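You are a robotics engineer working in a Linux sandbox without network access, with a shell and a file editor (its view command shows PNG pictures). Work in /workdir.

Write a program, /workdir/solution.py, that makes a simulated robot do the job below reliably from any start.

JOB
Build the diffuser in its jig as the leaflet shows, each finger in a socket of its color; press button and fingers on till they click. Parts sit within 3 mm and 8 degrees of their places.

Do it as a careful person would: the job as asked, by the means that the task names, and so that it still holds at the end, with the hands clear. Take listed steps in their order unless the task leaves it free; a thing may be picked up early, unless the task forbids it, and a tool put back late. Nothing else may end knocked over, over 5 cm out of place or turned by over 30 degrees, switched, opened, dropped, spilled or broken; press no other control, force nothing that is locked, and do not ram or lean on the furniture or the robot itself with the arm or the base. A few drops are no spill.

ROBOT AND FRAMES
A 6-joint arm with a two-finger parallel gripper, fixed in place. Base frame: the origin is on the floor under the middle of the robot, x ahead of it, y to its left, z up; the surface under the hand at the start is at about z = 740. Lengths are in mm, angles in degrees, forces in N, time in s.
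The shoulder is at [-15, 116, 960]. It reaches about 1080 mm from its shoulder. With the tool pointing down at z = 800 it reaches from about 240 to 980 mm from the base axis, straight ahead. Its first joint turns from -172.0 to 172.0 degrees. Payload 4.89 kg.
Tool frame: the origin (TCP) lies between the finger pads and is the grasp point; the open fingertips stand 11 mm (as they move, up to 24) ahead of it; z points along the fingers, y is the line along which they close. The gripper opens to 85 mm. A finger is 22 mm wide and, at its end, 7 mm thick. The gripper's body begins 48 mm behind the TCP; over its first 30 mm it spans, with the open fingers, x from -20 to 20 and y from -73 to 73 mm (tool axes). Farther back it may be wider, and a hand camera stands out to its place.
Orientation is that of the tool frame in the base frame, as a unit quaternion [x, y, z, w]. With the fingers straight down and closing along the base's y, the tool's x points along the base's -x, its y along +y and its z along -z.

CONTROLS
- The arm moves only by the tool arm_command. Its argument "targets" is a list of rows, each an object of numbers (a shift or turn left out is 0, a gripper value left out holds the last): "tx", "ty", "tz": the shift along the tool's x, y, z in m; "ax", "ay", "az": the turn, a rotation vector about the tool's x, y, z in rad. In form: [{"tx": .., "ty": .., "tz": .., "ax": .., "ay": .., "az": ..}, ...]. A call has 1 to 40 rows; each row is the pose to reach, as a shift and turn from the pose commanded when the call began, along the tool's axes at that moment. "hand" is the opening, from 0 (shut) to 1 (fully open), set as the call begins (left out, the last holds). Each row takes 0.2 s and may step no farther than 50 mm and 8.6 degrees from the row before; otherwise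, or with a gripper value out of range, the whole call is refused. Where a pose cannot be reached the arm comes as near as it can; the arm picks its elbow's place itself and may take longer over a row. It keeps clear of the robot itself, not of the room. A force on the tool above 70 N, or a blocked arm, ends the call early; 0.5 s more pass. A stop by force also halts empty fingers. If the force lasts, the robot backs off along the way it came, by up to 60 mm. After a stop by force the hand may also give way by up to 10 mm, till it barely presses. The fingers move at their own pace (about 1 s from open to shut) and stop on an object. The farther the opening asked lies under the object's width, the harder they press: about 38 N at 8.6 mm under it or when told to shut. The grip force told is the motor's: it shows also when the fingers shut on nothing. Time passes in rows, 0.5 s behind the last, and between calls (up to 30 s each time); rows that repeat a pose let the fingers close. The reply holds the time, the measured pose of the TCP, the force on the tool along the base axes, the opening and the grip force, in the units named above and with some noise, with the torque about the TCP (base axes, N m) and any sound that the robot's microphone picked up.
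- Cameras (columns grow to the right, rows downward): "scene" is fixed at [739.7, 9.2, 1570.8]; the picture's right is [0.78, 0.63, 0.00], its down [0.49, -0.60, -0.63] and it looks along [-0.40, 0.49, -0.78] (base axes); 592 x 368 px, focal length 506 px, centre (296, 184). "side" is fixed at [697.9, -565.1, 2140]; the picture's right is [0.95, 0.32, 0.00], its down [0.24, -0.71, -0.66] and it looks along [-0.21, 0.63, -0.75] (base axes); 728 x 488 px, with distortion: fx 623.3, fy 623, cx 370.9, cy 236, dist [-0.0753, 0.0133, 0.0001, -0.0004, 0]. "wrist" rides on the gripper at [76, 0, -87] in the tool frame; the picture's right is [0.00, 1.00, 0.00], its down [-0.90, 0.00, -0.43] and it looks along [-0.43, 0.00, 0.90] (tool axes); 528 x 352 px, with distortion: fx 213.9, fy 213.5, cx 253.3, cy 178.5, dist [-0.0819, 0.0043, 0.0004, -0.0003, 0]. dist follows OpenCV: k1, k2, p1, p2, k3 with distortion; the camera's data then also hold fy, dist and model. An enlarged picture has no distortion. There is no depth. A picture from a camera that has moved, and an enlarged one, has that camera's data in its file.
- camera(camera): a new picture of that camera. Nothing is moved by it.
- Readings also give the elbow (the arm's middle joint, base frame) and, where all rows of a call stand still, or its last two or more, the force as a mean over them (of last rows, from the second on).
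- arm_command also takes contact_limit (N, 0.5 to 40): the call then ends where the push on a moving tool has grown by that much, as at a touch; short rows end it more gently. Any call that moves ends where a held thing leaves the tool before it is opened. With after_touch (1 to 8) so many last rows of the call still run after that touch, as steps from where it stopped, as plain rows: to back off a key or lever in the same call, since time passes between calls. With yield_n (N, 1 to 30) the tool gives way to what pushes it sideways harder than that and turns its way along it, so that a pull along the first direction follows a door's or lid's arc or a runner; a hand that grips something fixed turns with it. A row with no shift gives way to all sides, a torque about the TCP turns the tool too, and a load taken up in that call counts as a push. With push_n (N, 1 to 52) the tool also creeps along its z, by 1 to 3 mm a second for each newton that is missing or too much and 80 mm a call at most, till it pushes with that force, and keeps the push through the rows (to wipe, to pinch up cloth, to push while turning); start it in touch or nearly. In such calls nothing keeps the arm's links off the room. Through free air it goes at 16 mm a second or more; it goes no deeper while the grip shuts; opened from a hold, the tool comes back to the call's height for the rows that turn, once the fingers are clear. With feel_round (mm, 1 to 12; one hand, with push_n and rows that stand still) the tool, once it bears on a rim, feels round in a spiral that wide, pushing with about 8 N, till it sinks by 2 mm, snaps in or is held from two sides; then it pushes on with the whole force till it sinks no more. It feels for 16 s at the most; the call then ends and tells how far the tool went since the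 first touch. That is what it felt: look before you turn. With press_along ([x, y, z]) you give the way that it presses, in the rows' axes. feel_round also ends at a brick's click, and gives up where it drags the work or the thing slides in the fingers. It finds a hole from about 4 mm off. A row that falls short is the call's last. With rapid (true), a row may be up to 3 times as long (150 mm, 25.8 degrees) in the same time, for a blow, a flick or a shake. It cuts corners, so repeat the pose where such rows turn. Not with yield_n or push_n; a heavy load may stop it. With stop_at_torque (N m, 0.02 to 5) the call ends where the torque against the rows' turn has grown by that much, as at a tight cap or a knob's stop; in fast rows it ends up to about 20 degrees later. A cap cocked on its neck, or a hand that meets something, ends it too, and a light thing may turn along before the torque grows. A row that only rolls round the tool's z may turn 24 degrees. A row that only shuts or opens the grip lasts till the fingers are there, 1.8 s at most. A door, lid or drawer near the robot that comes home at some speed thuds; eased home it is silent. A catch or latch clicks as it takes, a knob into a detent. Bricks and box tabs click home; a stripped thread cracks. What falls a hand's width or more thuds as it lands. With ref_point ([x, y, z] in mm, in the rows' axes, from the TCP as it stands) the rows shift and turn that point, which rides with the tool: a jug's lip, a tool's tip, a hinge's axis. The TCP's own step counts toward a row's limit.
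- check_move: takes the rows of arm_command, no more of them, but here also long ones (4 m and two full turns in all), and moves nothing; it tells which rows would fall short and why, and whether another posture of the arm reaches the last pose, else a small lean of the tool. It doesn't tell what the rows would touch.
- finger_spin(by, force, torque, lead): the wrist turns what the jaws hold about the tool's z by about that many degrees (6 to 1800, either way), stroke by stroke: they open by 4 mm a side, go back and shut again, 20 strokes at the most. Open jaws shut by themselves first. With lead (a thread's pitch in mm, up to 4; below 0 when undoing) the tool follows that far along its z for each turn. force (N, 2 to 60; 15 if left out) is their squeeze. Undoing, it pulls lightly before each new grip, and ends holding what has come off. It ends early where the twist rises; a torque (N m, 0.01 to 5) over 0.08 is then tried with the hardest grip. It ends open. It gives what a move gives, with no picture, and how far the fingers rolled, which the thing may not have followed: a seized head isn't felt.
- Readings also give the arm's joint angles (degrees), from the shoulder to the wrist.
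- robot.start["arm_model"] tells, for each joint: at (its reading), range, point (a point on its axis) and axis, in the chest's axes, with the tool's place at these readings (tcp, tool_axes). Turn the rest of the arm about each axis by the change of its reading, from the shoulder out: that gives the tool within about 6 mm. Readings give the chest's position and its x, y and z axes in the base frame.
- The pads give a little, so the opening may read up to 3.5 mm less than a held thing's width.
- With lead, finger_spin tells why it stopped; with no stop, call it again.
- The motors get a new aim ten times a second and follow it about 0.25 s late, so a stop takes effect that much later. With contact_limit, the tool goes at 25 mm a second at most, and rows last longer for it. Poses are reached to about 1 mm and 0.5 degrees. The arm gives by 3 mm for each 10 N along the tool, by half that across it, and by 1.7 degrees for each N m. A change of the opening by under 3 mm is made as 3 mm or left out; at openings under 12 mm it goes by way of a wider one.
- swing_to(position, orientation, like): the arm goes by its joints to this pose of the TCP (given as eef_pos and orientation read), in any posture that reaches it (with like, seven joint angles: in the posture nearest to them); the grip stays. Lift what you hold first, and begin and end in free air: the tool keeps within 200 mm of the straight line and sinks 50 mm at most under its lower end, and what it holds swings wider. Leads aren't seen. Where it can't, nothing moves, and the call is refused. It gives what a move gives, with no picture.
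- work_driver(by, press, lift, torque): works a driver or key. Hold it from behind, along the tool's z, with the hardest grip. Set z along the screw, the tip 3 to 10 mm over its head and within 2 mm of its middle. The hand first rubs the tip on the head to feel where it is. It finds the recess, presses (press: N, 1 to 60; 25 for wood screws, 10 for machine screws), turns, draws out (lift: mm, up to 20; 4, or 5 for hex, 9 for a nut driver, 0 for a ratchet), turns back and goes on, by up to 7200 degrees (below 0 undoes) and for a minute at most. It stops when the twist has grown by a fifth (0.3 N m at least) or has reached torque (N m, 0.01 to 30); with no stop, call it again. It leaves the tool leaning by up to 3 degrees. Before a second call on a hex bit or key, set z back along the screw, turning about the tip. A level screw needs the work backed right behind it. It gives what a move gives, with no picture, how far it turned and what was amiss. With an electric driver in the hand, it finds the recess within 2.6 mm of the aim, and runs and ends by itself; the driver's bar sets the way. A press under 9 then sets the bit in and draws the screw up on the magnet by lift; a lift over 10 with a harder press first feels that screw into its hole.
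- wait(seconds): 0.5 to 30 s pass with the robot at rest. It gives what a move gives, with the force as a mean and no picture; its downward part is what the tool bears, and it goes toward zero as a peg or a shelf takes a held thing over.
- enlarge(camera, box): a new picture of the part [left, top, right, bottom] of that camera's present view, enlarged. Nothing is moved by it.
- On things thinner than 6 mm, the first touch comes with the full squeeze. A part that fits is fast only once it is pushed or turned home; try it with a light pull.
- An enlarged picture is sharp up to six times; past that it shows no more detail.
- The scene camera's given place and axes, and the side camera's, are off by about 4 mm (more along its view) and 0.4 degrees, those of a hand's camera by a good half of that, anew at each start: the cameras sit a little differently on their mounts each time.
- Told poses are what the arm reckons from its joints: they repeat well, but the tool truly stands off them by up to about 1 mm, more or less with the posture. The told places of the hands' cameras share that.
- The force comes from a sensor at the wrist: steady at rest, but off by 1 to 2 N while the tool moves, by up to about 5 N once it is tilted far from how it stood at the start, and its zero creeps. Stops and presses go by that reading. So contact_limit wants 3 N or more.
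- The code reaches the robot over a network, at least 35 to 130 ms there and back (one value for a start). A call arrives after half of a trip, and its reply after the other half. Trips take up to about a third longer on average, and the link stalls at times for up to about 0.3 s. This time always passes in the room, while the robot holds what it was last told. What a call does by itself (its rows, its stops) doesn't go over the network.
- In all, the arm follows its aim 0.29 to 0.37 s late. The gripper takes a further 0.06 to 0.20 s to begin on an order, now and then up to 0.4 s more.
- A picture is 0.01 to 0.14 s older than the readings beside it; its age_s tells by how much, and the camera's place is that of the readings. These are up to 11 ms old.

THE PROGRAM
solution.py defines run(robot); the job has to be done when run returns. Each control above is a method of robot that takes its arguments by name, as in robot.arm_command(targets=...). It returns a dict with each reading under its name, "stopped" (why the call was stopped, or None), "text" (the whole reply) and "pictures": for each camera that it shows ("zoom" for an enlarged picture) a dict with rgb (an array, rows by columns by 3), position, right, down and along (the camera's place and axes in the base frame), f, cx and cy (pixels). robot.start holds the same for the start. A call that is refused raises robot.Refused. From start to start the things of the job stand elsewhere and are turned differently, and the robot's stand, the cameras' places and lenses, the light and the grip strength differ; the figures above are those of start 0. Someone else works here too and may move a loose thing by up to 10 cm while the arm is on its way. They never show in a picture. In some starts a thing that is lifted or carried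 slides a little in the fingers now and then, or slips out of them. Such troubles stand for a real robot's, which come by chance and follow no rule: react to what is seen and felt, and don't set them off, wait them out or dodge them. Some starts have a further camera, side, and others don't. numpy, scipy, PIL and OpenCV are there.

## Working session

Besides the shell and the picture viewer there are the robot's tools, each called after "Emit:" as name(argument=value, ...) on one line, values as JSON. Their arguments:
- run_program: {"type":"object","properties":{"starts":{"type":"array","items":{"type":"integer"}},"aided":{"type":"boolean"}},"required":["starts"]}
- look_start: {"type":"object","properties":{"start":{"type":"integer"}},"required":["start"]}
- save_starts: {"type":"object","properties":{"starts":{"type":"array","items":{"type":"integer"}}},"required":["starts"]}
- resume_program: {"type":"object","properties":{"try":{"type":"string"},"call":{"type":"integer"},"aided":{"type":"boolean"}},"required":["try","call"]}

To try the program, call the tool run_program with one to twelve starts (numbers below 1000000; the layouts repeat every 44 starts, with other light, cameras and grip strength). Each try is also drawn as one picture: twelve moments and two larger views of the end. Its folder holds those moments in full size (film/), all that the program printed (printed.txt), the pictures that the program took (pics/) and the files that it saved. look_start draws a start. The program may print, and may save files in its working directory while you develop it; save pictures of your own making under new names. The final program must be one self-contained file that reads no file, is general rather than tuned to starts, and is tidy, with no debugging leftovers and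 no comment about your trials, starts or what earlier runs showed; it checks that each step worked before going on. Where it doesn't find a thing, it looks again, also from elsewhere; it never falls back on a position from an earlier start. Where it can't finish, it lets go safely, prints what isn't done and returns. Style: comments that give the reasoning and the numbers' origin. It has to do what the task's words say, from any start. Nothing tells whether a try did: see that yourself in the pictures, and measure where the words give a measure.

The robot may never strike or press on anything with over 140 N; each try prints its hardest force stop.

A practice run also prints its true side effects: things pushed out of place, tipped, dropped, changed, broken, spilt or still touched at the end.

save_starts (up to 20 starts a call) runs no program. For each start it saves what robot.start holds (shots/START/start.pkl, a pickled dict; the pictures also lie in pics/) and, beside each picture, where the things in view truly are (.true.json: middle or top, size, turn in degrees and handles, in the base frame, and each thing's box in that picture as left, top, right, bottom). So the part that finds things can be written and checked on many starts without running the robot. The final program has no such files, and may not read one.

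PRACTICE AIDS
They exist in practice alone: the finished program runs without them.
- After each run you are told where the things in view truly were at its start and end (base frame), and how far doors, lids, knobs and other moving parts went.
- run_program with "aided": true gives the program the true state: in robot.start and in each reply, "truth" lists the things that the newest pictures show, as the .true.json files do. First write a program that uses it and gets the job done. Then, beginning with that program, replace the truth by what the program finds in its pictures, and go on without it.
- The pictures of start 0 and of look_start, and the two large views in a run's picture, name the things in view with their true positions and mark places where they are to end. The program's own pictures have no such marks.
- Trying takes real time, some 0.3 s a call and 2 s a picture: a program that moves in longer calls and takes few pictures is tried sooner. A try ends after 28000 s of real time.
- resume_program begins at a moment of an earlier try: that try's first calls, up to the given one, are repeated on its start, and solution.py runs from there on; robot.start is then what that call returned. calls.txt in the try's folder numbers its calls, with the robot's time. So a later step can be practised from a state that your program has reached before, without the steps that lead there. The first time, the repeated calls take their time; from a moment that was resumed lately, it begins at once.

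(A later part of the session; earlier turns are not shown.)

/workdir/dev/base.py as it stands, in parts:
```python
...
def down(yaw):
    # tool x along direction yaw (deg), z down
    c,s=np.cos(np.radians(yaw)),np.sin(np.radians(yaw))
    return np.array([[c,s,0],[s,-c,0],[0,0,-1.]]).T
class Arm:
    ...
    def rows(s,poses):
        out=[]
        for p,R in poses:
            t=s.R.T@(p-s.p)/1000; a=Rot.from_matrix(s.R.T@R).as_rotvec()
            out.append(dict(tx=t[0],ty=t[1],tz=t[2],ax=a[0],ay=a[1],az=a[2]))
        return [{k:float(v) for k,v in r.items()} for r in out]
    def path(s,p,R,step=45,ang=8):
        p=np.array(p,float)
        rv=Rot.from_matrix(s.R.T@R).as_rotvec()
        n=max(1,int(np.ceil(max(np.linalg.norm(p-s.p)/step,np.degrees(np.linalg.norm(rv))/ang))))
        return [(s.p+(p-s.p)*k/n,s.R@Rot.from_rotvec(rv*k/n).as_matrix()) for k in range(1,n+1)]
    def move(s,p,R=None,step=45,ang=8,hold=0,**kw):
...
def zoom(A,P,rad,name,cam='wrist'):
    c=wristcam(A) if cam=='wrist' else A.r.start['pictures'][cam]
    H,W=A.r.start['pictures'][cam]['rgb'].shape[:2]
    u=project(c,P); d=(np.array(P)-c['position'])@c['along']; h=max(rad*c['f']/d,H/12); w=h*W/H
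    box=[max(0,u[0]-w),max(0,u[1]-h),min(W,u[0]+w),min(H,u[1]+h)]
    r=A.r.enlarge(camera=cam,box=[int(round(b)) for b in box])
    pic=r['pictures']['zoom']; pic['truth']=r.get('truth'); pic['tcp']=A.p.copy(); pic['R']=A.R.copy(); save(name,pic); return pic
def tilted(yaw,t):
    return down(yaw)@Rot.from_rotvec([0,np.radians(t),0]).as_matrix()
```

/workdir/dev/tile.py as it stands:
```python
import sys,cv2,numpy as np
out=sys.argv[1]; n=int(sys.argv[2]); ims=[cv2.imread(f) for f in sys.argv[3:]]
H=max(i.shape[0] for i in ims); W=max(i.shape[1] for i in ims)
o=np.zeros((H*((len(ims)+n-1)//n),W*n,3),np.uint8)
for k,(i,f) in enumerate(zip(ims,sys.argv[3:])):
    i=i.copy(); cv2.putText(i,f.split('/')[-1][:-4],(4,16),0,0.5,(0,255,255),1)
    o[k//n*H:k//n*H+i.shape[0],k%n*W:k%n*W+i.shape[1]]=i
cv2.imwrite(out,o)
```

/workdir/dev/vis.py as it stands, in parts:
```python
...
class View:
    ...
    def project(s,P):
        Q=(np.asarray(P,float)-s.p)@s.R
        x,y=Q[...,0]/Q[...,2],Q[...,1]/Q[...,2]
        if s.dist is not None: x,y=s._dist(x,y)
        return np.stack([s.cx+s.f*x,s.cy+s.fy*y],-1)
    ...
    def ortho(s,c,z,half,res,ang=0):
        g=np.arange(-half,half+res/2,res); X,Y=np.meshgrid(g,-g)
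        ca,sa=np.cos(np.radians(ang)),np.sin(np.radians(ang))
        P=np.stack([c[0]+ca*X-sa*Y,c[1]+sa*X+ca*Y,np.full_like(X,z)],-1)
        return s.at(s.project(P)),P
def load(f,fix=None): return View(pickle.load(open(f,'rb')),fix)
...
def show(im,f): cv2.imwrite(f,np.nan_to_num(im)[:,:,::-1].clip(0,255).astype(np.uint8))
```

View /workdir/dev/m.png

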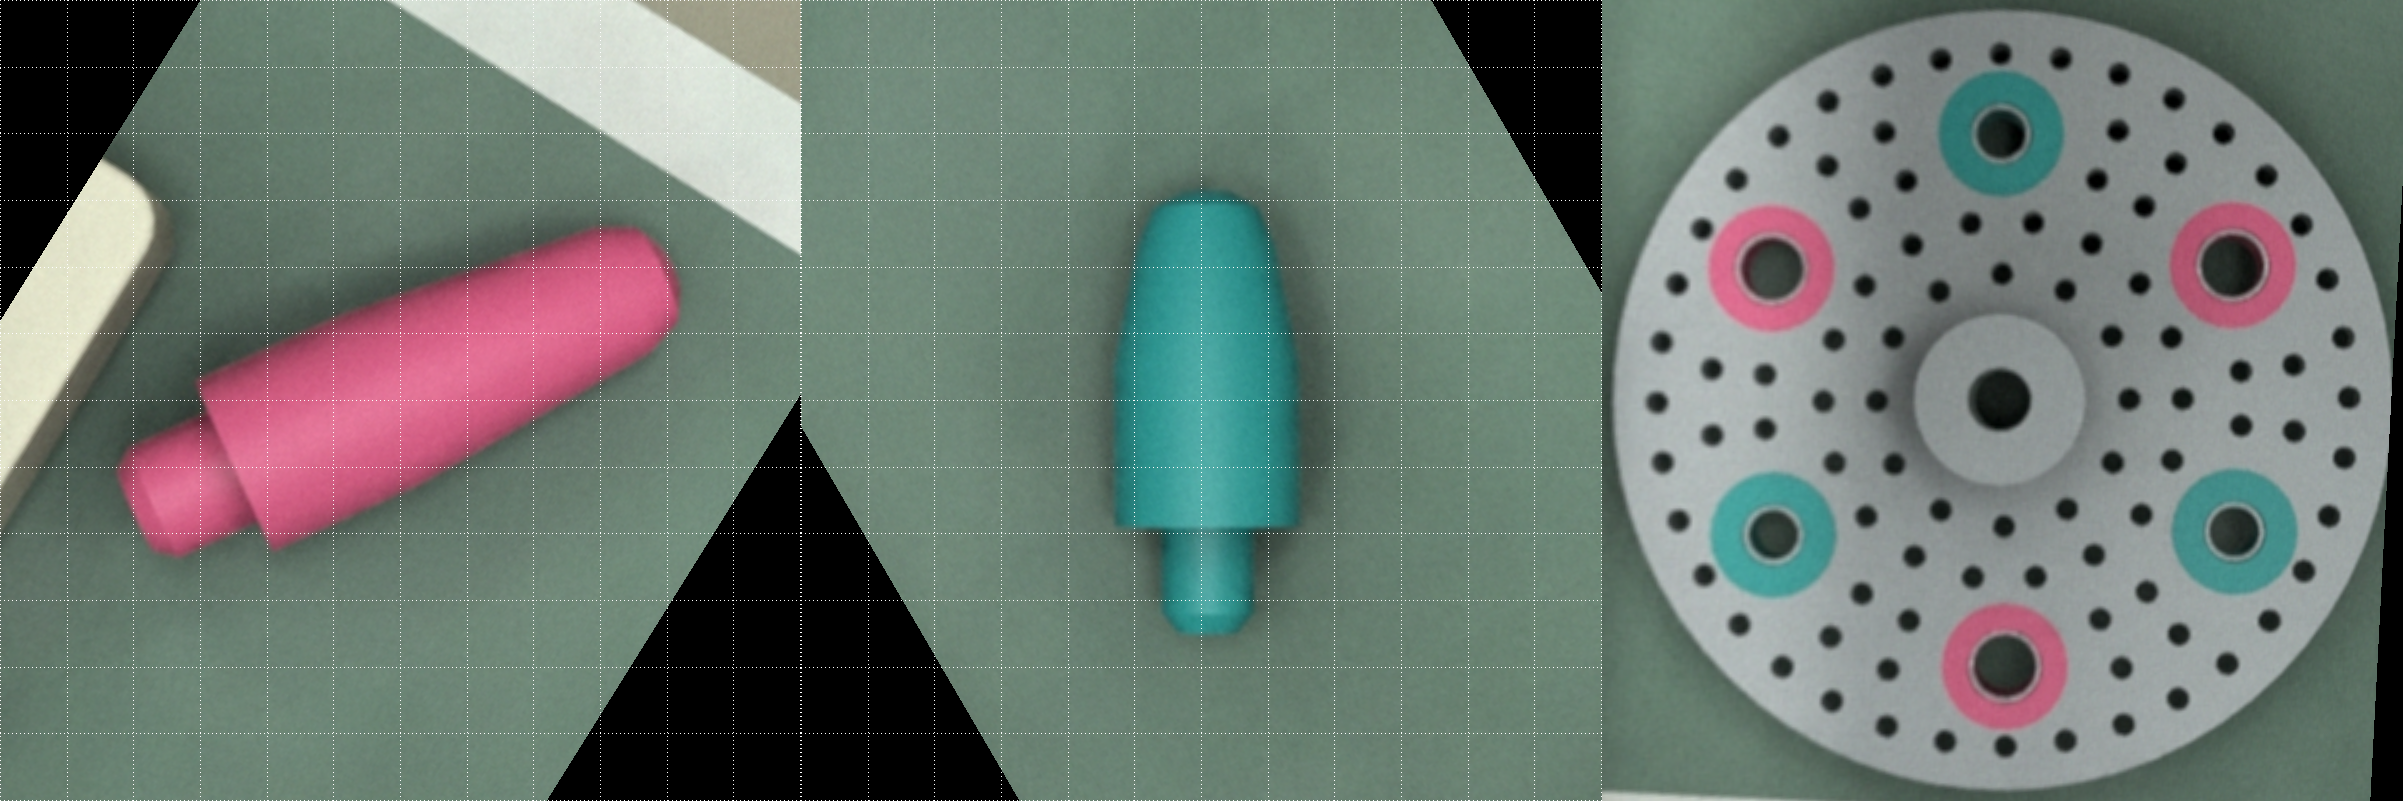

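View /workdir/dev/m2.png

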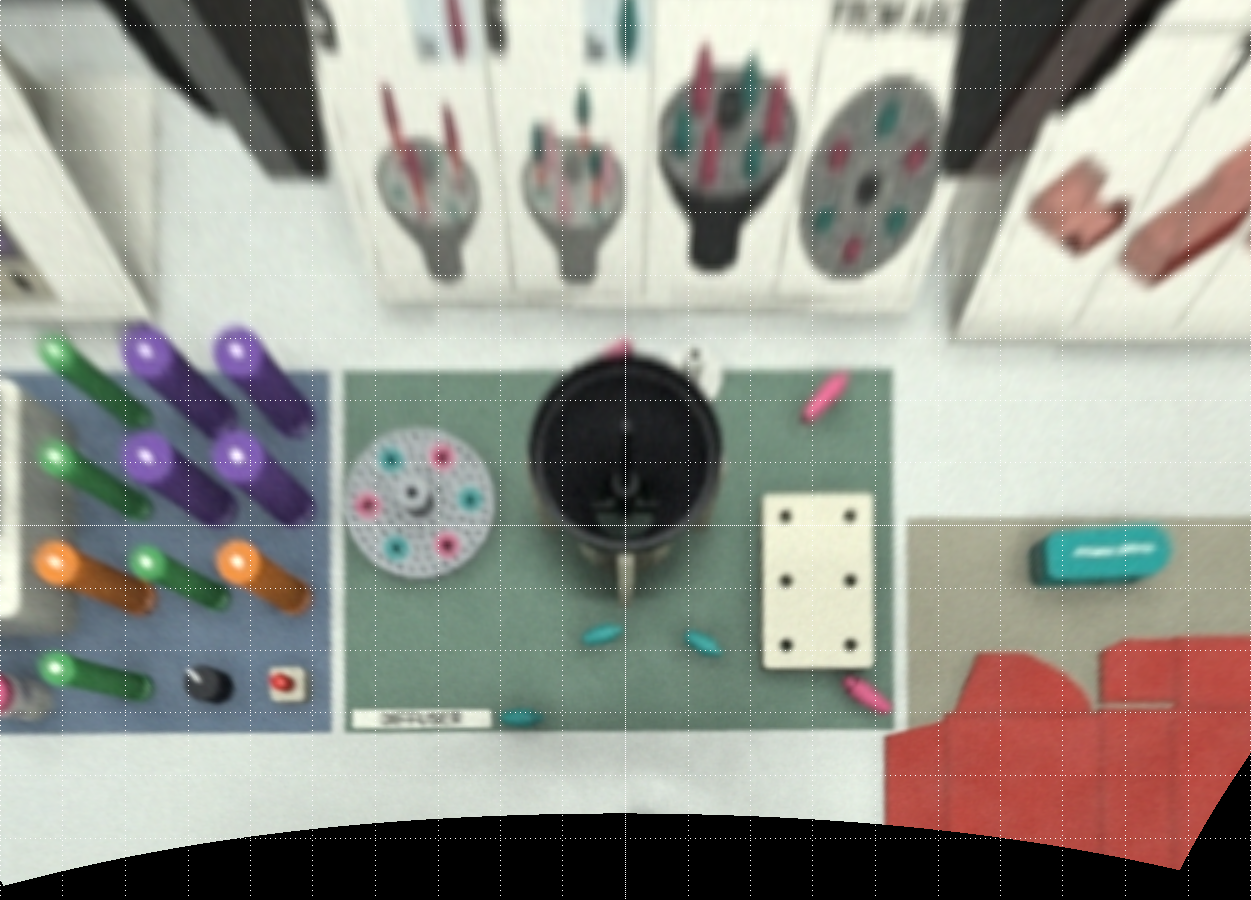

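```bash
cd /workdir/dev; cat > g3.py <<'E'
from vis import *
import itertools
D='/workdir/runs/006_start7/'
def box(lo,hi,R=np.eye(3),o=np.zeros(3)):
    C=np.array(list(itertools.product(*zip(lo,hi))),float)@R.T+o
    return [(C[i],C[j]) for i in range(8) for j in range(i) if bin(i^j).count('1')==1]
Rc=np.array([[0,1,0],[-.902,0,-.431],[-.431,0,.902]]).T
h=13
E=box([-11,h,-13.5],[11,h+7,24])+box([-11,-h-7,-13.5],[11,-h,24])+box([-13,-13,-26],[13,13,0],Rc,np.array([76,0,-87]))+box([-58,-12,-118],[-38,12,-72])+box([-6,-65,-75],[6,65,-65])
a=np.linspace(0,2*np.pi,25)
for z in(-105,-140,-180):
    C=np.c_[38*np.cos(a),38*np.sin(a),a*0+z]; E+=list(zip(C[:-1],C[1:]))
ims=[]
for n,off in (('handA',[0,0]),('handB',[0,0]),('handAs',[0,0]),('handBs',[0,0])):
    v=load(D+n+'.pkl'); im=cv2.resize((255*(v.rgb/255)**.5).astype(np.uint8),None,fx=2,fy=2,interpolation=cv2.INTER_CUBIC)
    off={'handA':[-7,-6],'handB':[-7,-6]}.get(n,[0,0]); off=np.array([0,0])
    for p,q in E:
        u=(v.project(np.array([p,q])@v.pic['R'].T+v.pic['tcp'])+off)*2
        cv2.line(im,tuple(u[0].astype(int)),tuple(u[1].astype(int)),(255,255,0),1)
    w=im.shape[1]; im=im[:,w//2-400:w//2+300]; ims.append(np.pad(im,((0,980-im.shape[0]),(0,0),(0,0))))
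show(np.hstack(ims[:3]).astype(float),'m.png')
B={0:(456,555),1:(526,555),2:(456,696),3:(456,555),5:(421,661),6:(385,626),10:(456,626),12:(491,661),15:(385,626),17:(456,626),18:(456,555),19:(385,555)}
ims=[]
for i,b in B.items():
    s=pickle.load(open(f'../shots/{i}/start.pkl','rb')); v=View(s['pictures']['side'])
    im,_=v.ortho(b,740,500,2,-45); im=np.nan_to_num(im)
    for m in (-400,-200,0,170): im[250-m//2,::3]=(255,255,0)
    for m in (-240,0,240): im[::3,250+m//2]=(255,255,0)
    ims.append(im[80:])
show(np.vstack([np.hstack(ims[i:i+4]) for i in(0,4,8)]),'m2.png')
E
python3 g3.py
```

```text
(no output)
```

View /workdir/dev/m.png

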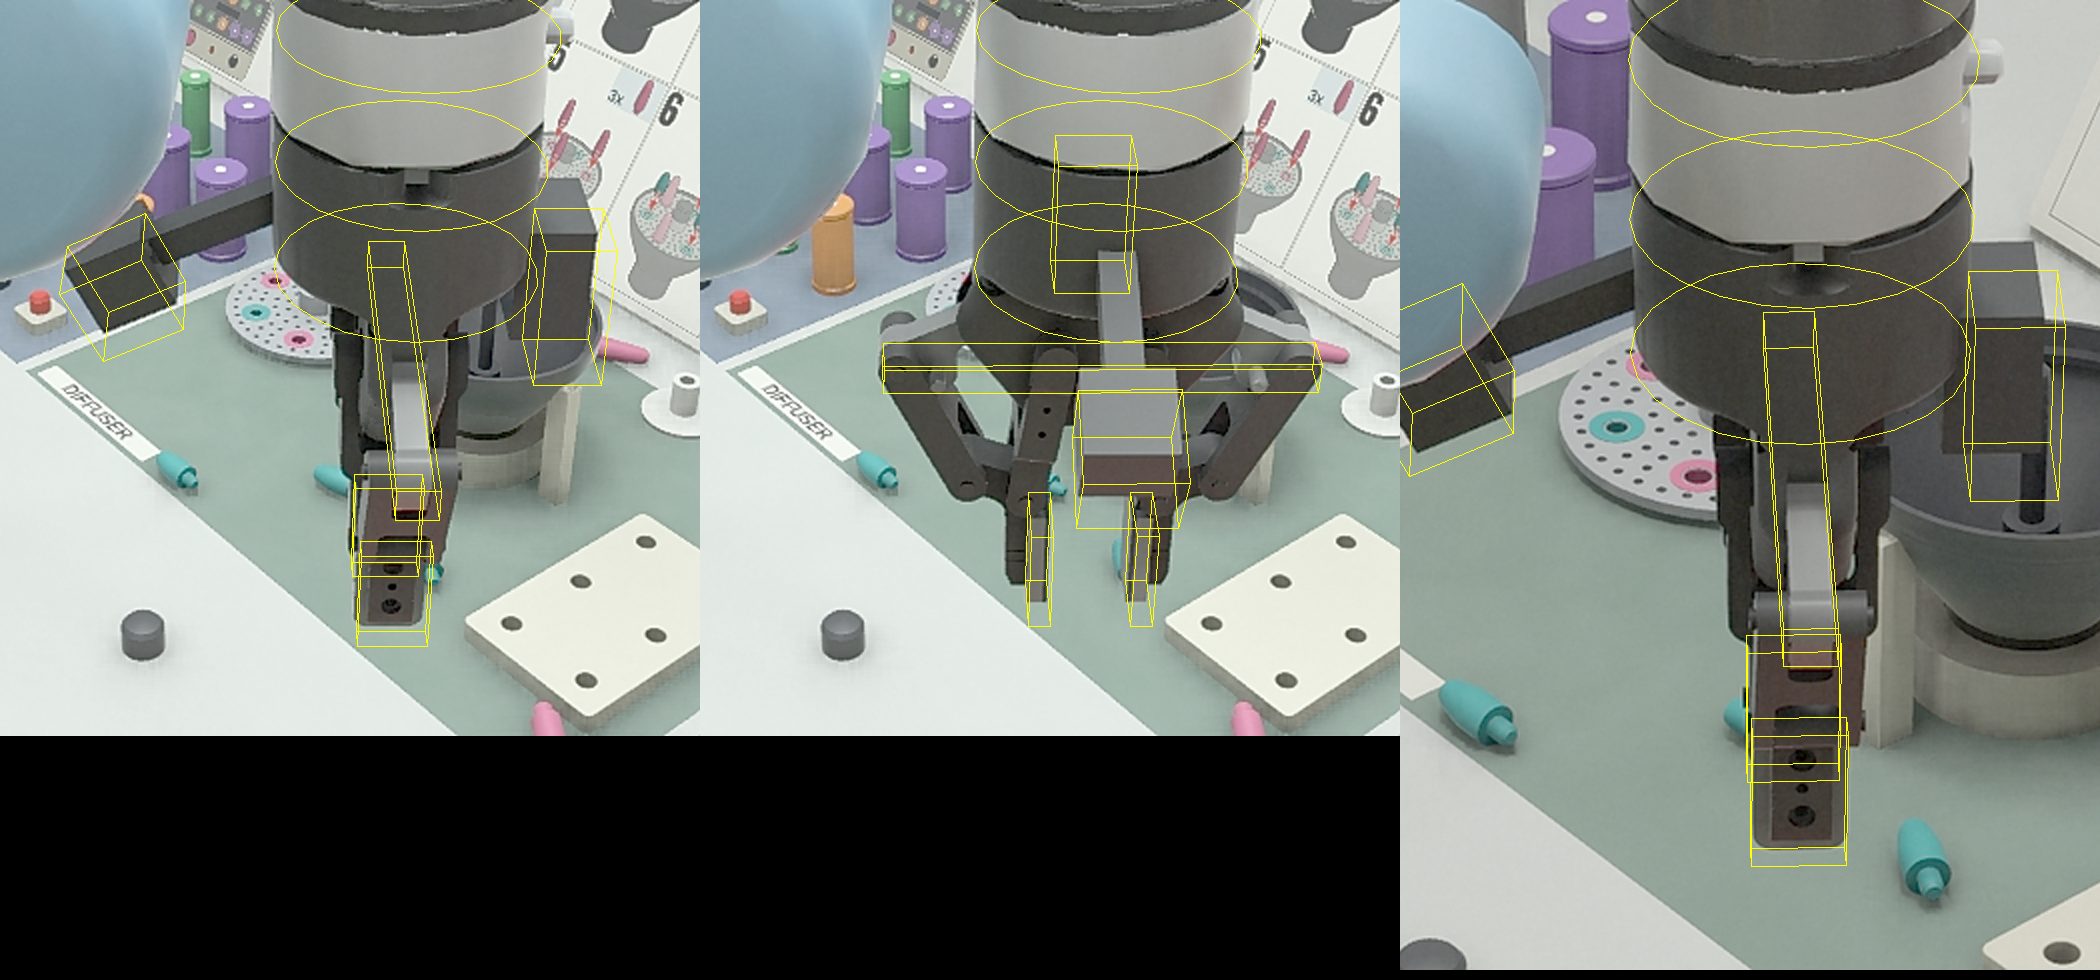

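View /workdir/dev/m2.png

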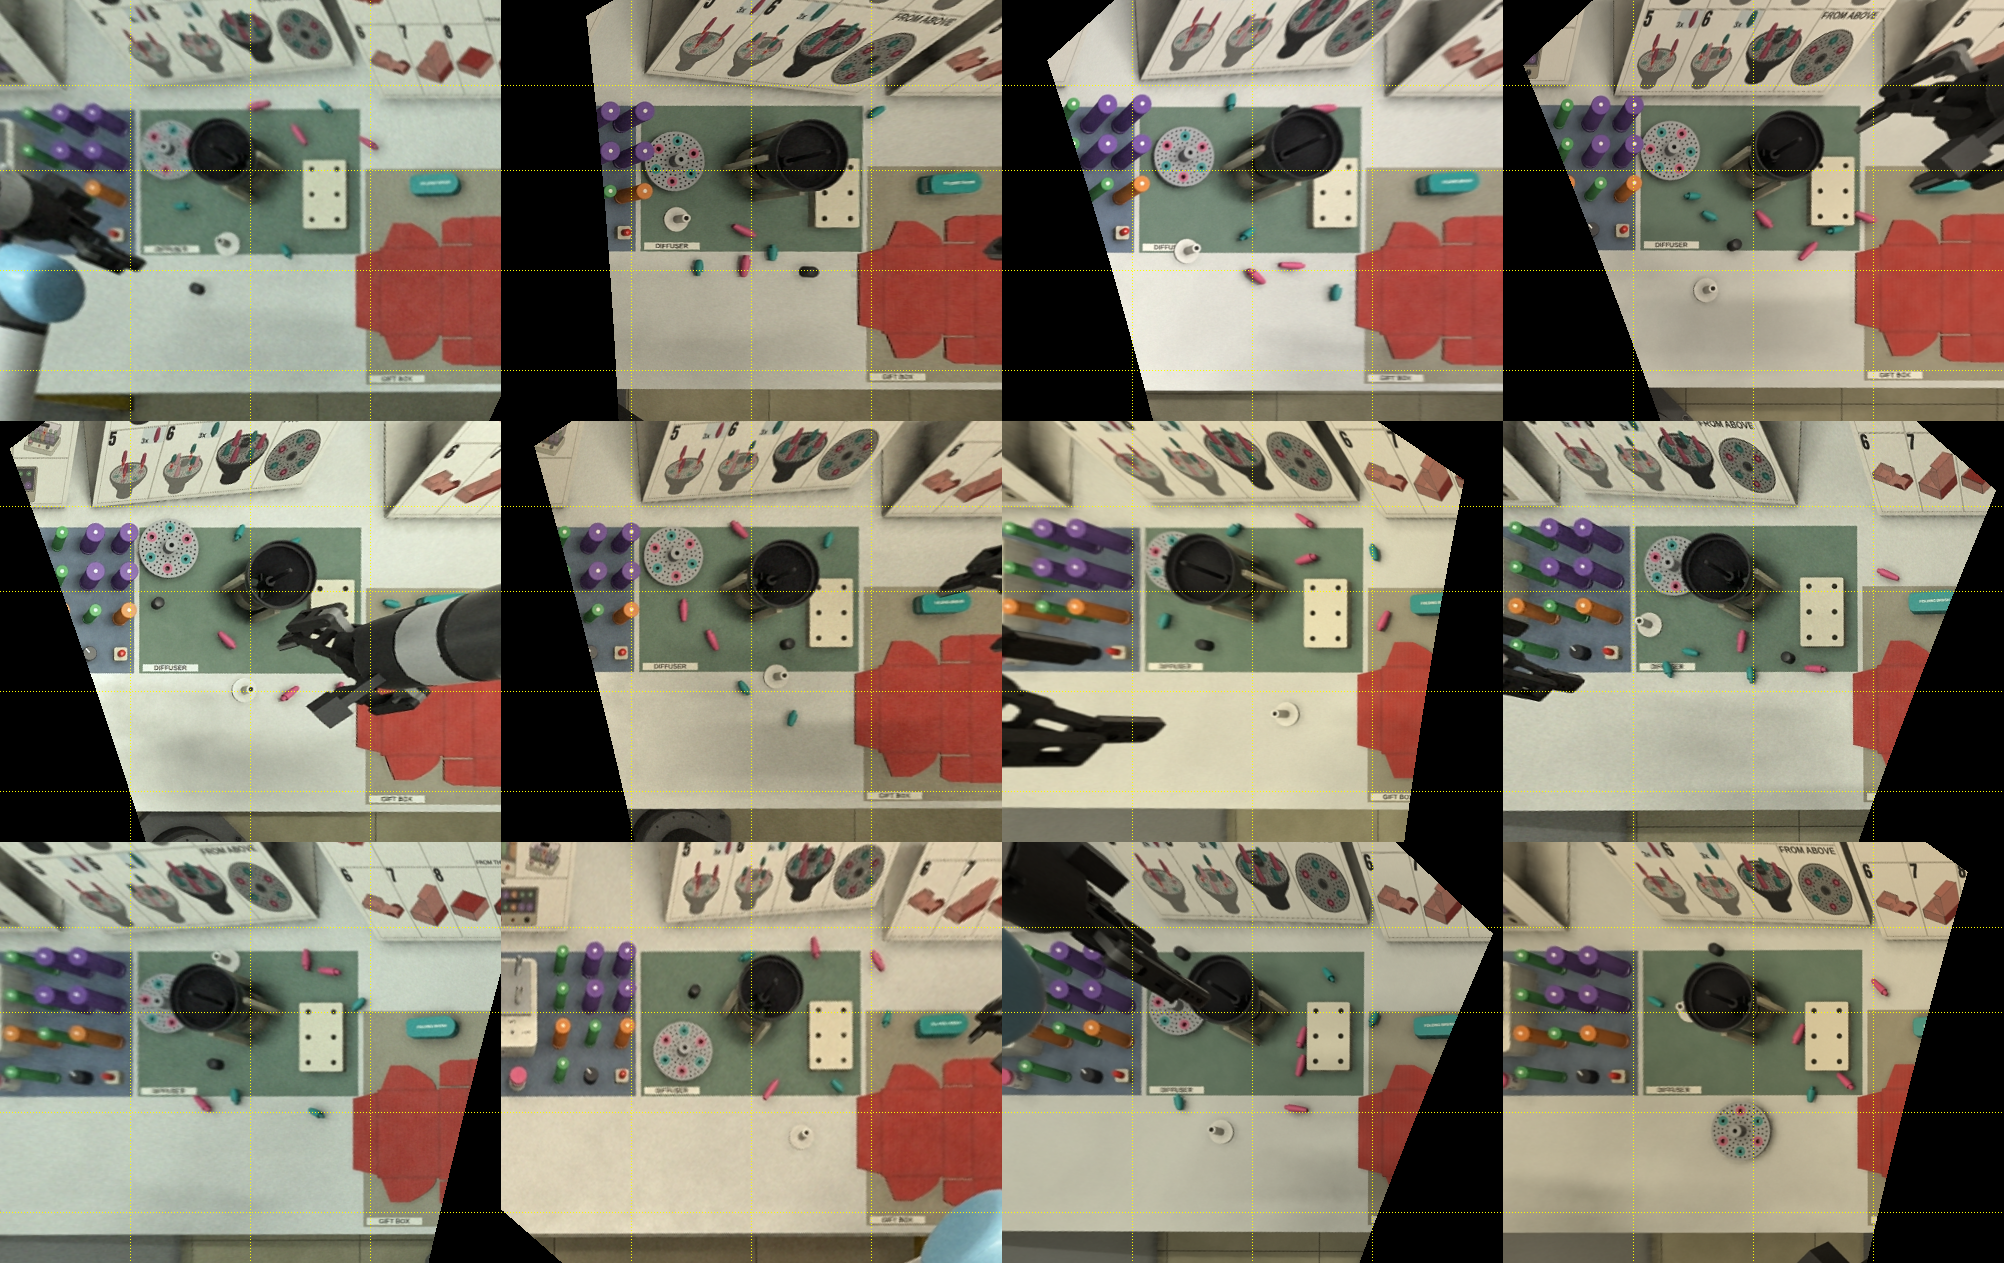

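```bash
cd /workdir; cat >> dev/base.py <<'E'
def brief(r):
    keep=[l for l in r['text'].split('\n') if not l.startswith(('chest','joint','elbow','orientation'))]
    return ' | '.join(keep)+' || '+str(r['stopped'])
def touch(A,dz,lim=3,step=4,**kw):
    poses=A.path(A.p+[0,0,-dz],A.R,step=step)
    r=A.r.arm_command(targets=A.rows(poses),contact_limit=lim,**kw); A.last=r
    if r['stopped'] or abs(r['eef_pos'][2]-poses[-1][0][2])>1: A.p=np.array(r['eef_pos'],float)
    else: A.p=poses[-1][0]
    print('TOUCH',brief(r)); return r
def grip(A,w):
    r=A.r.arm_command(targets=[{}],hand=w/85); A.last=r; print('GRIP',w,brief(r)); return r
def exact(A,p,R=None):
    A.move(p,R,hold=2); e=np.array(p)-A.last['eef_pos']; A.p=np.array(A.last['eef_pos'],float); A.move(p,R,hold=2); print('exact',e.round(2),(np.array(p)-A.last['eef_pos']).round(2))
def tr(A,names):
    r=A.r.camera(camera='wrist'); print([ (t['name'],t['centre'],t['yaw'],t['tilt']) for t in r['truth'] if t['name'] in names])
E
cat > dev/e1.py <<'E'
def run(robot):
    A=Arm(robot)
    for w,t in ((14,0),(26,0),(50,0),(26,-40),(14,50)):
        A.move([400,380,850],tilted(225,t),hand=w/85); A.move([400,380,775],hold=2)
        touch(A,30,step=2); print(brief(robot.wait(seconds=.5)))
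        A.move(A.p+[0,0,10],hold=3); print(A.p,brief(A.last))
    R=down(225); B=np.array([491.95,589.83])
    A.move([400,380,930],R,hand=30/85)
    for n,xy,zg,w,zend in (('baffle',[610.94,633.97],771,30,810),('plate',[387.78,713.78],774,40,845),('button',[328.2,405.45],767,36,860)):
        Rg=R if n!='baffle' else down(270)
        A.move([*xy,930],Rg,hand=w/85); exact(A,[*xy,zg+40]); A.move([*xy,zg],step=10,hold=2)
        grip(A,0)
        A.move([*xy,930],step=20,hold=2); print(brief(A.last))
        zoom(A,A.p+[0,0,-25],40 if n!='plate' else 70,n+'_held')
        Rp=R if n!='plate' else down(225-33)
        A.move([*B,930],Rp); exact(A,[*B,zg+118])
        zoom(A,A.p+[0,0,-25],65,n+'_over')
        touch(A,zg+118-zend,lim=5)
        print(brief(robot.wait(seconds=.5)))
        if n=='button':
            r=robot.arm_command(targets=[{}]*10,push_n=20); print(brief(r)); A.p=np.array(r['eef_pos'])
            r=robot.arm_command(targets=[{}]*10,push_n=30); print(brief(r)); A.p=np.array(r['eef_pos'])
        grip(A,w)
        A.move([*B,930],step=20,hold=2)
        zoom(A,[*B,830],65,n+'_done'); tr(A,['air baffle','face plate','center button','diffuser bowl'])
    print(A.last.keys())
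E
cat dev/base.py dev/e1.py > solution.py
```

```text
(no output)
```

Emit:
run_program(starts=[7], aided=true)

```text
start 7: the program ran to its end; ended at 121 s after 79 calls; force stops 0; side effects: none; picture: runs/007_start7/film.png
truly, at the start (base frame, mm): air baffle middle [611.0, 635.0, 752.0], turned -55.0 degrees; face plate middle [388.0, 715.0, 751.0], turned -132.0 degrees; center button middle [327.0, 406.0, 749.0], turned -164.0 degrees; long finger middle [528.0, 358.0, 747.0], turned -13.0 degrees; long finger middle [573.0, 689.0, 747.0], turned 59.0 degrees; long finger middle [670.0, 547.0, 747.0], turned -180.0 degrees; short finger middle [324.0, 539.0, 747.0], turned 135.0 degrees; short finger middle [466.0, 478.0, 747.0], turned 105.0 degrees; short finger middle [415.0, 540.0, 747.0], turned 151.0 degrees; lamp lens middle [214.0, 687.0, 753.0], turned -45.0 degrees; medium roller middle [265.0, 738.0, 771.0], turned -45.0 degrees; diffuser bowl middle [491.0, 590.0, 796.0], turned -45.0 degrees; heat dial middle [170.0, 731.0, 748.0], turned -5.0 degrees; small roller middle [221.0, 782.0, 771.0], turned -45.0 degrees; small roller middle [126.0, 775.0, 771.0], turned -45.0 degrees; large roller middle [316.0, 789.0, 771.0], turned -45.0 degrees
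truly, at the end (base frame, mm): air baffle middle [492.0, 591.0, 809.0], turned -99.0 degrees; face plate middle [492.0, 590.0, 830.0], turned -164.0 degrees; center button middle [491.0, 590.0, 850.0], turned -163.0 degrees; long finger middle [528.0, 358.0, 747.0], turned -13.0 degrees; long finger middle [573.0, 689.0, 747.0], turned 59.0 degrees; long finger middle [670.0, 547.0, 747.0], turned -180.0 degrees; short finger middle [324.0, 539.0, 747.0], turned 135.0 degrees; short finger middle [466.0, 478.0, 747.0], turned 105.0 degrees; short finger middle [415.0, 540.0, 747.0], turned 151.0 degrees; diffuser bowl middle [491.0, 590.0, 796.0], turned -42.0 degrees; diffuser leaflet middle [692.0, 766.0, 873.0], turned -47.0 degrees; large roller middle [316.0, 789.0, 771.0], turned -45.0 degrees; medium roller middle [265.0, 738.0, 771.0], turned -45.0 degrees; large roller middle [367.0, 840.0, 771.0], turned -45.0 degrees; lamp lens middle [214.0, 687.0, 753.0], turned -45.0 degrees; large roller middle [272.0, 833.0, 771.0], turned -45.0 degrees
truly, parts that move: red gift box lid flap turns from 90 (shut) to 0 (open) degrees: -0 at the start, -0 to -0 on the way, -0 at the end; red gift box lid turns from 90 (shut) to 0 (open) degrees: -0 at the start, -0 to -0 on the way, -0 at the end; red gift box right lid wing turns from 90 (shut) to 0 (open) degrees: 0 at the start, 0 to 0 on the way, 0 at the end; red gift box left lid wing turns from 90 (shut) to 0 (open) degrees: 0 at the start, 0 to 0 on the way, 0 at the end; red gift box back wall turns from 90 (shut) to 0 (open) degrees: -0 at the start, -0 to -0 on the way, -0 at the end
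0.01, 0.04, 0.01] | gripper_width: 22.0 | finger_force: 36.0 || None
time: 104.2 | eef_pos: [327.6, 405.7, 929.9] | contact_force: [0.0, -0.3, -0.8] | mean force: [0.02, -0.39, -0.4] | moment: [0.04, 0.0, -0.01] | gripper_width: 22.0 | finger_force: 35.9 || None
exact [-0.05 -0.57 -0.1 ] [-0.25  0.33 -0.2 ]
TOUCH time: 110.6 | eef_pos: [491.8, 590.6, 876.4] | contact_force: [0.3, 0.1, -0.3] | moment: [0.0, 0.06, -0.01] | gripper_width: 22.0 | finger_force: 35.8 | stopped in row 5: the force on the tool changed by as much as was asked; the commanded pose now lies on the row's line, as far along as the tool got || stopped in row 5: the force on the tool changed by as much as was asked; the commanded pose now lies on the row's line, as far along as the tool got
time: 111.7 | eef_pos: [491.6, 590.3, 876.6] | contact_force: [-0.4, 1.8, 0.5] | mean force: [-0.15, 1.08, 0.19] | moment: [0.04, 0.07, -0.02] | gripper_width: 22.0 | finger_force: 36.1 || None
time: 114.4 | eef_pos: [491.2, 591.0, 868.4] | contact_force: [-3.8, 1.0, 19.2] | mean force: [-3.22, 1.37, 14.6] | moment: [-0.1, 0.18, 0.01] | gripper_width: 22.0 | finger_force: 36.1 | heard: snap || None
time: 117.2 | eef_pos: [491.4, 591.2, 866.9] | contact_force: [-5.3, 2.2, 29.4] | mean force: [-5.51, 1.46, 28.06] | moment: [-0.06, 0.15, 0.01] | gripper_width: 22.0 | finger_force: 36.0 || None
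GRIP 36 time: 119.3 | eef_pos: [491.7, 591.1, 867.0] | contact_force: [0.0, 0.1, 0.3] | mean force: [-0.1, 0.42, 0.3] | moment: [-0.02, -0.01, 0.01] | gripper_width: 36.0 | finger_force: 0.0 || None
STOP time: 121.3
eef_pos: [492.1, 588.3, 916.0]
orientation: [-0.384, 0.923, 0.001, 0.002]
contact_force: [0.7, 0.3, -0.1]
mean force: [0.55, 0.02, -0.02]
moment: [-0.04, 0.09, -0.01]
gripper_width: 36.0
finger_force: 0.1
joint angles: [43.1, 36.3, 0.0, 75.3, 112.0, 89.9, -2.1]
elbow: [239.0, 176.9, 1301.9]
joints allow a turn about the tool's z of: [170.0, -170.0]
chest position: [-0.0, 0.1, 960.2]
chest axes: [[1.0, 0.0, 0.0], [0.0, 1.0, 0.0], [0.0, 0.0, 1.0]]
[('air baffle', [492.0, 591.0, 809.0], -99.0, 0), ('face plate', [492.0, 590.0, 830.0], -164.0, 0), ('center button', [491.0, 590.0, 850.0], -163.0, 0), ('diffuser bowl', [491.0, 590.0, 796.0], -42.0, 0)]
dict_keys(['stopped', 'text', 'time', 'eef_pos', 'orientation', 'contact_force', 'mean force', 'moment', 'gripper_width', 'finger_force', 'joint angles', 'elbow', "joints allow a turn about the tool's z of", 'chest position', 'chest axes', 'truth', 'pictures'])
```

```bash
cd /workdir/runs/007_start7; sed 's/||.*//; s/; the commanded.*//' printed.txt | cut -c1-260 | head -48;  python3 ../../dev/tile.py ../../dev/m.png 3 {baffle,plate,button}_{held,over,done}.png
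```

```text
TOUCH time: 6.1 | eef_pos: [400.2, 380.2, 764.0] | contact_force: [0.2, 0.0, 0.7] | moment: [-0.01, 0.05, 0.01] | gripper_width: 14.0 | finger_force: 0.1 | stopped in row 8: the force on the tool changed by as much as was asked
time: 7.1 | eef_pos: [400.2, 380.2, 764.1] | contact_force: [0.3, -0.3, 0.1] | mean force: [0.17, -0.19, 0.25] | moment: [0.03, 0.05, 0.01] | gripper_width: 14.0 | finger_force: 0.1 
[400.2 380.2 774. ] time: 8.7 | eef_pos: [400.0, 380.2, 774.1] | contact_force: [0.0, -0.1, -0.5] | mean force: [0.05, -0.29, -0.3] | moment: [0.03, 0.0, -0.01] | gripper_width: 14.0 | finger_force: 0.0 
TOUCH time: 14.2 | eef_pos: [399.8, 380.2, 763.6] | contact_force: [0.3, 0.1, 1.0] | moment: [0.0, -0.01, 0.01] | gripper_width: 26.0 | finger_force: 0.1 | stopped in row 8: the force on the tool changed by as much as was asked
time: 15.3 | eef_pos: [399.8, 380.2, 763.6] | contact_force: [0.3, 0.0, 0.4] | mean force: [0.18, -0.05, 0.57] | moment: [0.0, 0.03, 0.02] | gripper_width: 26.0 | finger_force: 0.1 
[399.8 380.2 773.6] time: 16.9 | eef_pos: [399.4, 380.0, 773.3] | contact_force: [0.0, 0.2, 0.0] | mean force: [-0.05, -0.04, -0.16] | moment: [-0.02, 0.01, -0.02] | gripper_width: 26.0 | finger_force: 0.0 
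TOUCH time: 22.0 | eef_pos: [399.9, 379.5, 760.5] | contact_force: [0.3, -0.1, 1.2] | moment: [0.06, 0.03, 0.02] | gripper_width: 50.0 | finger_force: 0.3 | stopped in row 10: the force on the tool changed by as much as was asked
time: 23.1 | eef_pos: [400.0, 379.4, 760.6] | contact_force: [0.0, -0.3, 0.7] | mean force: [0.05, -0.15, 0.76] | moment: [0.03, 0.01, 0.0] | gripper_width: 50.0 | finger_force: 0.1 
[399.9 379.5 770.5] time: 24.6 | eef_pos: [400.0, 379.8, 770.2] | contact_force: [0.1, 0.0, -0.3] | mean force: [-0.04, -0.01, -0.23] | moment: [0.01, 0.01, -0.02] | gripper_width: 50.0 | finger_force: 0.1 
TOUCH time: 30.0 | eef_pos: [399.7, 380.4, 764.8] | contact_force: [1.5, 0.7, 0.4] | moment: [-0.03, 0.12, 0.06] | gripper_width: 26.0 | finger_force: 0.1 | stopped in row 7: the force on the tool changed by as much as was asked
time: 31.0 | eef_pos: [399.7, 380.4, 764.9] | contact_force: [1.5, 0.9, 0.1] | mean force: [1.54, 0.88, 0.11] | moment: [-0.07, 0.13, 0.04] | gripper_width: 26.0 | finger_force: 0.1 
[399.7 380.4 774.8] time: 32.6 | eef_pos: [399.6, 380.4, 774.5] | contact_force: [1.5, 1.3, -1.1] | mean force: [1.6, 0.88, -1.01] | moment: [-0.07, 0.09, 0.0] | gripper_width: 26.0 | finger_force: 0.0 
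TOUCH time: 39.6 | eef_pos: [400.6, 380.0, 763.5] | contact_force: [-0.2, -0.5, 0.7] | moment: [0.02, 0.06, -0.01] | gripper_width: 14.0 | finger_force: 0.1 | stopped in row 8: the force on the tool changed by as much as was asked
time: 40.7 | eef_pos: [400.6, 380.0, 763.5] | contact_force: [0.1, -0.5, 0.3] | mean force: [-0.03, -0.67, 0.39] | moment: [0.04, 0.07, -0.03] | gripper_width: 14.0 | finger_force: 0.0 
[400.6 380.  773.5] time: 42.2 | eef_pos: [400.3, 380.0, 773.9] | contact_force: [0.0, -0.1, -0.3] | mean force: [-0.07, -0.33, -0.27] | moment: [0.0, 0.09, 0.0] | gripper_width: 14.0 | finger_force: 0.1 
exact [0.34 0.07 0.4 ] [ 0.24  0.17 -0.7 ]
GRIP 0 time: 53.1 | eef_pos: [610.8, 634.3, 771.9] | contact_force: [0.0, 0.0, 0.7] | mean force: [0.08, 0.04, 0.35] | moment: [0.0, -0.03, 0.01] | gripper_width: 15.6 | finger_force: 35.6 
time: 55.8 | eef_pos: [610.6, 633.7, 930.3] | contact_force: [0.4, -0.4, -0.6] | mean force: [0.17, -0.28, -0.11] | moment: [0.06, 0.06, -0.02] | gripper_width: 15.6 | finger_force: 35.8 
exact [-0.05  0.53 -0.3 ] [ 0.55 -0.27 -0.4 ]
TOUCH time: 64.8 | eef_pos: [491.1, 590.4, 827.9] | contact_force: [-0.9, -0.2, 0.4] | moment: [0.03, 0.06, 0.02] | gripper_width: 15.6 | finger_force: 35.2 | stopped in row 18: the force on the tool changed by as much as was asked
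time: 65.8 | eef_pos: [491.1, 590.4, 827.9] | contact_force: [-0.3, -0.1, 0.0] | mean force: [-0.39, -0.03, 0.03] | moment: [0.02, 0.04, 0.01] | gripper_width: 15.6 | finger_force: 35.5 
GRIP 30 time: 67.2 | eef_pos: [492.2, 590.6, 827.9] | contact_force: [0.4, 0.2, 0.2] | mean force: [0.38, 0.11, 0.17] | moment: [-0.02, 0.06, 0.01] | gripper_width: 30.4 | finger_force: 0.1 
[('air baffle', [493.0, 591.0, 809.0], -101.0, 0), ('face plate', [388.0, 715.0, 751.0], -132.0, 0), ('center button', [327.0, 406.0, 749.0], -164.0, 0), ('diffuser bowl', [492.0, 590.0, 796.0], -44.0, 0)]
exact [-0.62  0.08  0.4 ] [-0.02  0.08 -0.6 ]
GRIP 0 time: 77.8 | eef_pos: [388.0, 713.7, 774.0] | contact_force: [0.2, -0.1, 1.3] | mean force: [0.2, 0.07, 0.4] | moment: [-0.08, 0.05, 0.02] | gripper_width: 24.0 | finger_force: 36.1 
time: 80.5 | eef_pos: [387.8, 713.8, 930.2] | contact_force: [0.2, 0.3, -0.8] | mean force: [0.03, 0.04, -0.5] | moment: [-0.05, 0.02, -0.01] | gripper_width: 24.0 | finger_force: 35.7 
exact [ 0.15  0.23 -0.1 ] [ 0.15  0.23 -0.2 ]
TOUCH time: 88.4 | eef_pos: [491.7, 590.6, 853.1] | contact_force: [-0.4, 0.7, 0.3] | moment: [0.07, 0.06, 0.02] | gripper_width: 24.0 | finger_force: 35.7 | stopped in row 12: the force on the tool changed by as much as was asked
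time: 89.5 | eef_pos: [491.4, 590.1, 853.1] | contact_force: [-1.0, 1.9, 0.2] | mean force: [-0.68, 1.45, 0.35] | moment: [0.03, 0.12, 0.04] | gripper_width: 24.0 | finger_force: 35.2 
GRIP 40 time: 90.9 | eef_pos: [492.5, 589.9, 853.3] | contact_force: [-0.1, -0.1, -0.1] | mean force: [-0.22, 0.37, -0.05] | moment: [0.01, -0.01, 0.01] | gripper_width: 40.0 | finger_force: 0.1 
[('air baffle', [492.0, 590.0, 809.0], -99.0, 0), ('face plate', [492.0, 589.0, 830.0], -165.0, 0), ('center button', [327.0, 406.0, 749.0], -164.0, 0), ('diffuser bowl', [492.0, 590.0, 796.0], -42.0, 0)]
exact [-0.5   1.25  0.3 ] [-0.6  -0.55  0.4 ]
GRIP 0 time: 101.3 | eef_pos: [328.4, 406.3, 767.1] | contact_force: [0.3, 0.0, 0.3] | mean force: [0.52, -0.1, 0.25] | moment: [-0.01, 0.04, 0.01] | gripper_width: 22.0 | finger_force: 36.0 
time: 104.2 | eef_pos: [327.6, 405.7, 929.9] | contact_force: [0.0, -0.3, -0.8] | mean force: [0.02, -0.39, -0.4] | moment: [0.04, 0.0, -0.01] | gripper_width: 22.0 | finger_force: 35.9 
exact [-0.05 -0.57 -0.1 ] [-0.25  0.33 -0.2 ]
TOUCH time: 110.6 | eef_pos: [491.8, 590.6, 876.4] | contact_force: [0.3, 0.1, -0.3] | moment: [0.0, 0.06, -0.01] | gripper_width: 22.0 | finger_force: 35.8 | stopped in row 5: the force on the tool changed by as much as was asked
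time: 111.7 | eef_pos: [491.6, 590.3, 876.6] | contact_force: [-0.4, 1.8, 0.5] | mean force: [-0.15, 1.08, 0.19] | moment: [0.04, 0.07, -0.02] | gripper_width: 22.0 | finger_force: 36.1 
time: 114.4 | eef_pos: [491.2, 591.0, 868.4] | contact_force: [-3.8, 1.0, 19.2] | mean force: [-3.22, 1.37, 14.6] | moment: [-0.1, 0.18, 0.01] | gripper_width: 22.0 | finger_force: 36.1 | heard: snap 
time: 117.2 | eef_pos: [491.4, 591.2, 866.9] | contact_force: [-5.3, 2.2, 29.4] | mean force: [-5.51, 1.46, 28.06] | moment: [-0.06, 0.15, 0.01] | gripper_width: 22.0 | finger_force: 36.0 
GRIP 36 time: 119.3 | eef_pos: [491.7, 591.1, 867.0] | contact_force: [0.0, 0.1, 0.3] | mean force: [-0.1, 0.42, 0.3] | moment: [-0.02, -0.01, 0.01] | gripper_width: 36.0 | finger_force: 0.0 
STOP time: 121.3
eef_pos: [492.1, 588.3, 916.0]
orientation: [-0.384, 0.923, 0.001, 0.002]
contact_force: [0.7, 0.3, -0.1]
mean force: [0.55, 0.02, -0.02]
moment: [-0.04, 0.09, -0.01]
gripper_width: 36.0
finger_force: 0.1
```

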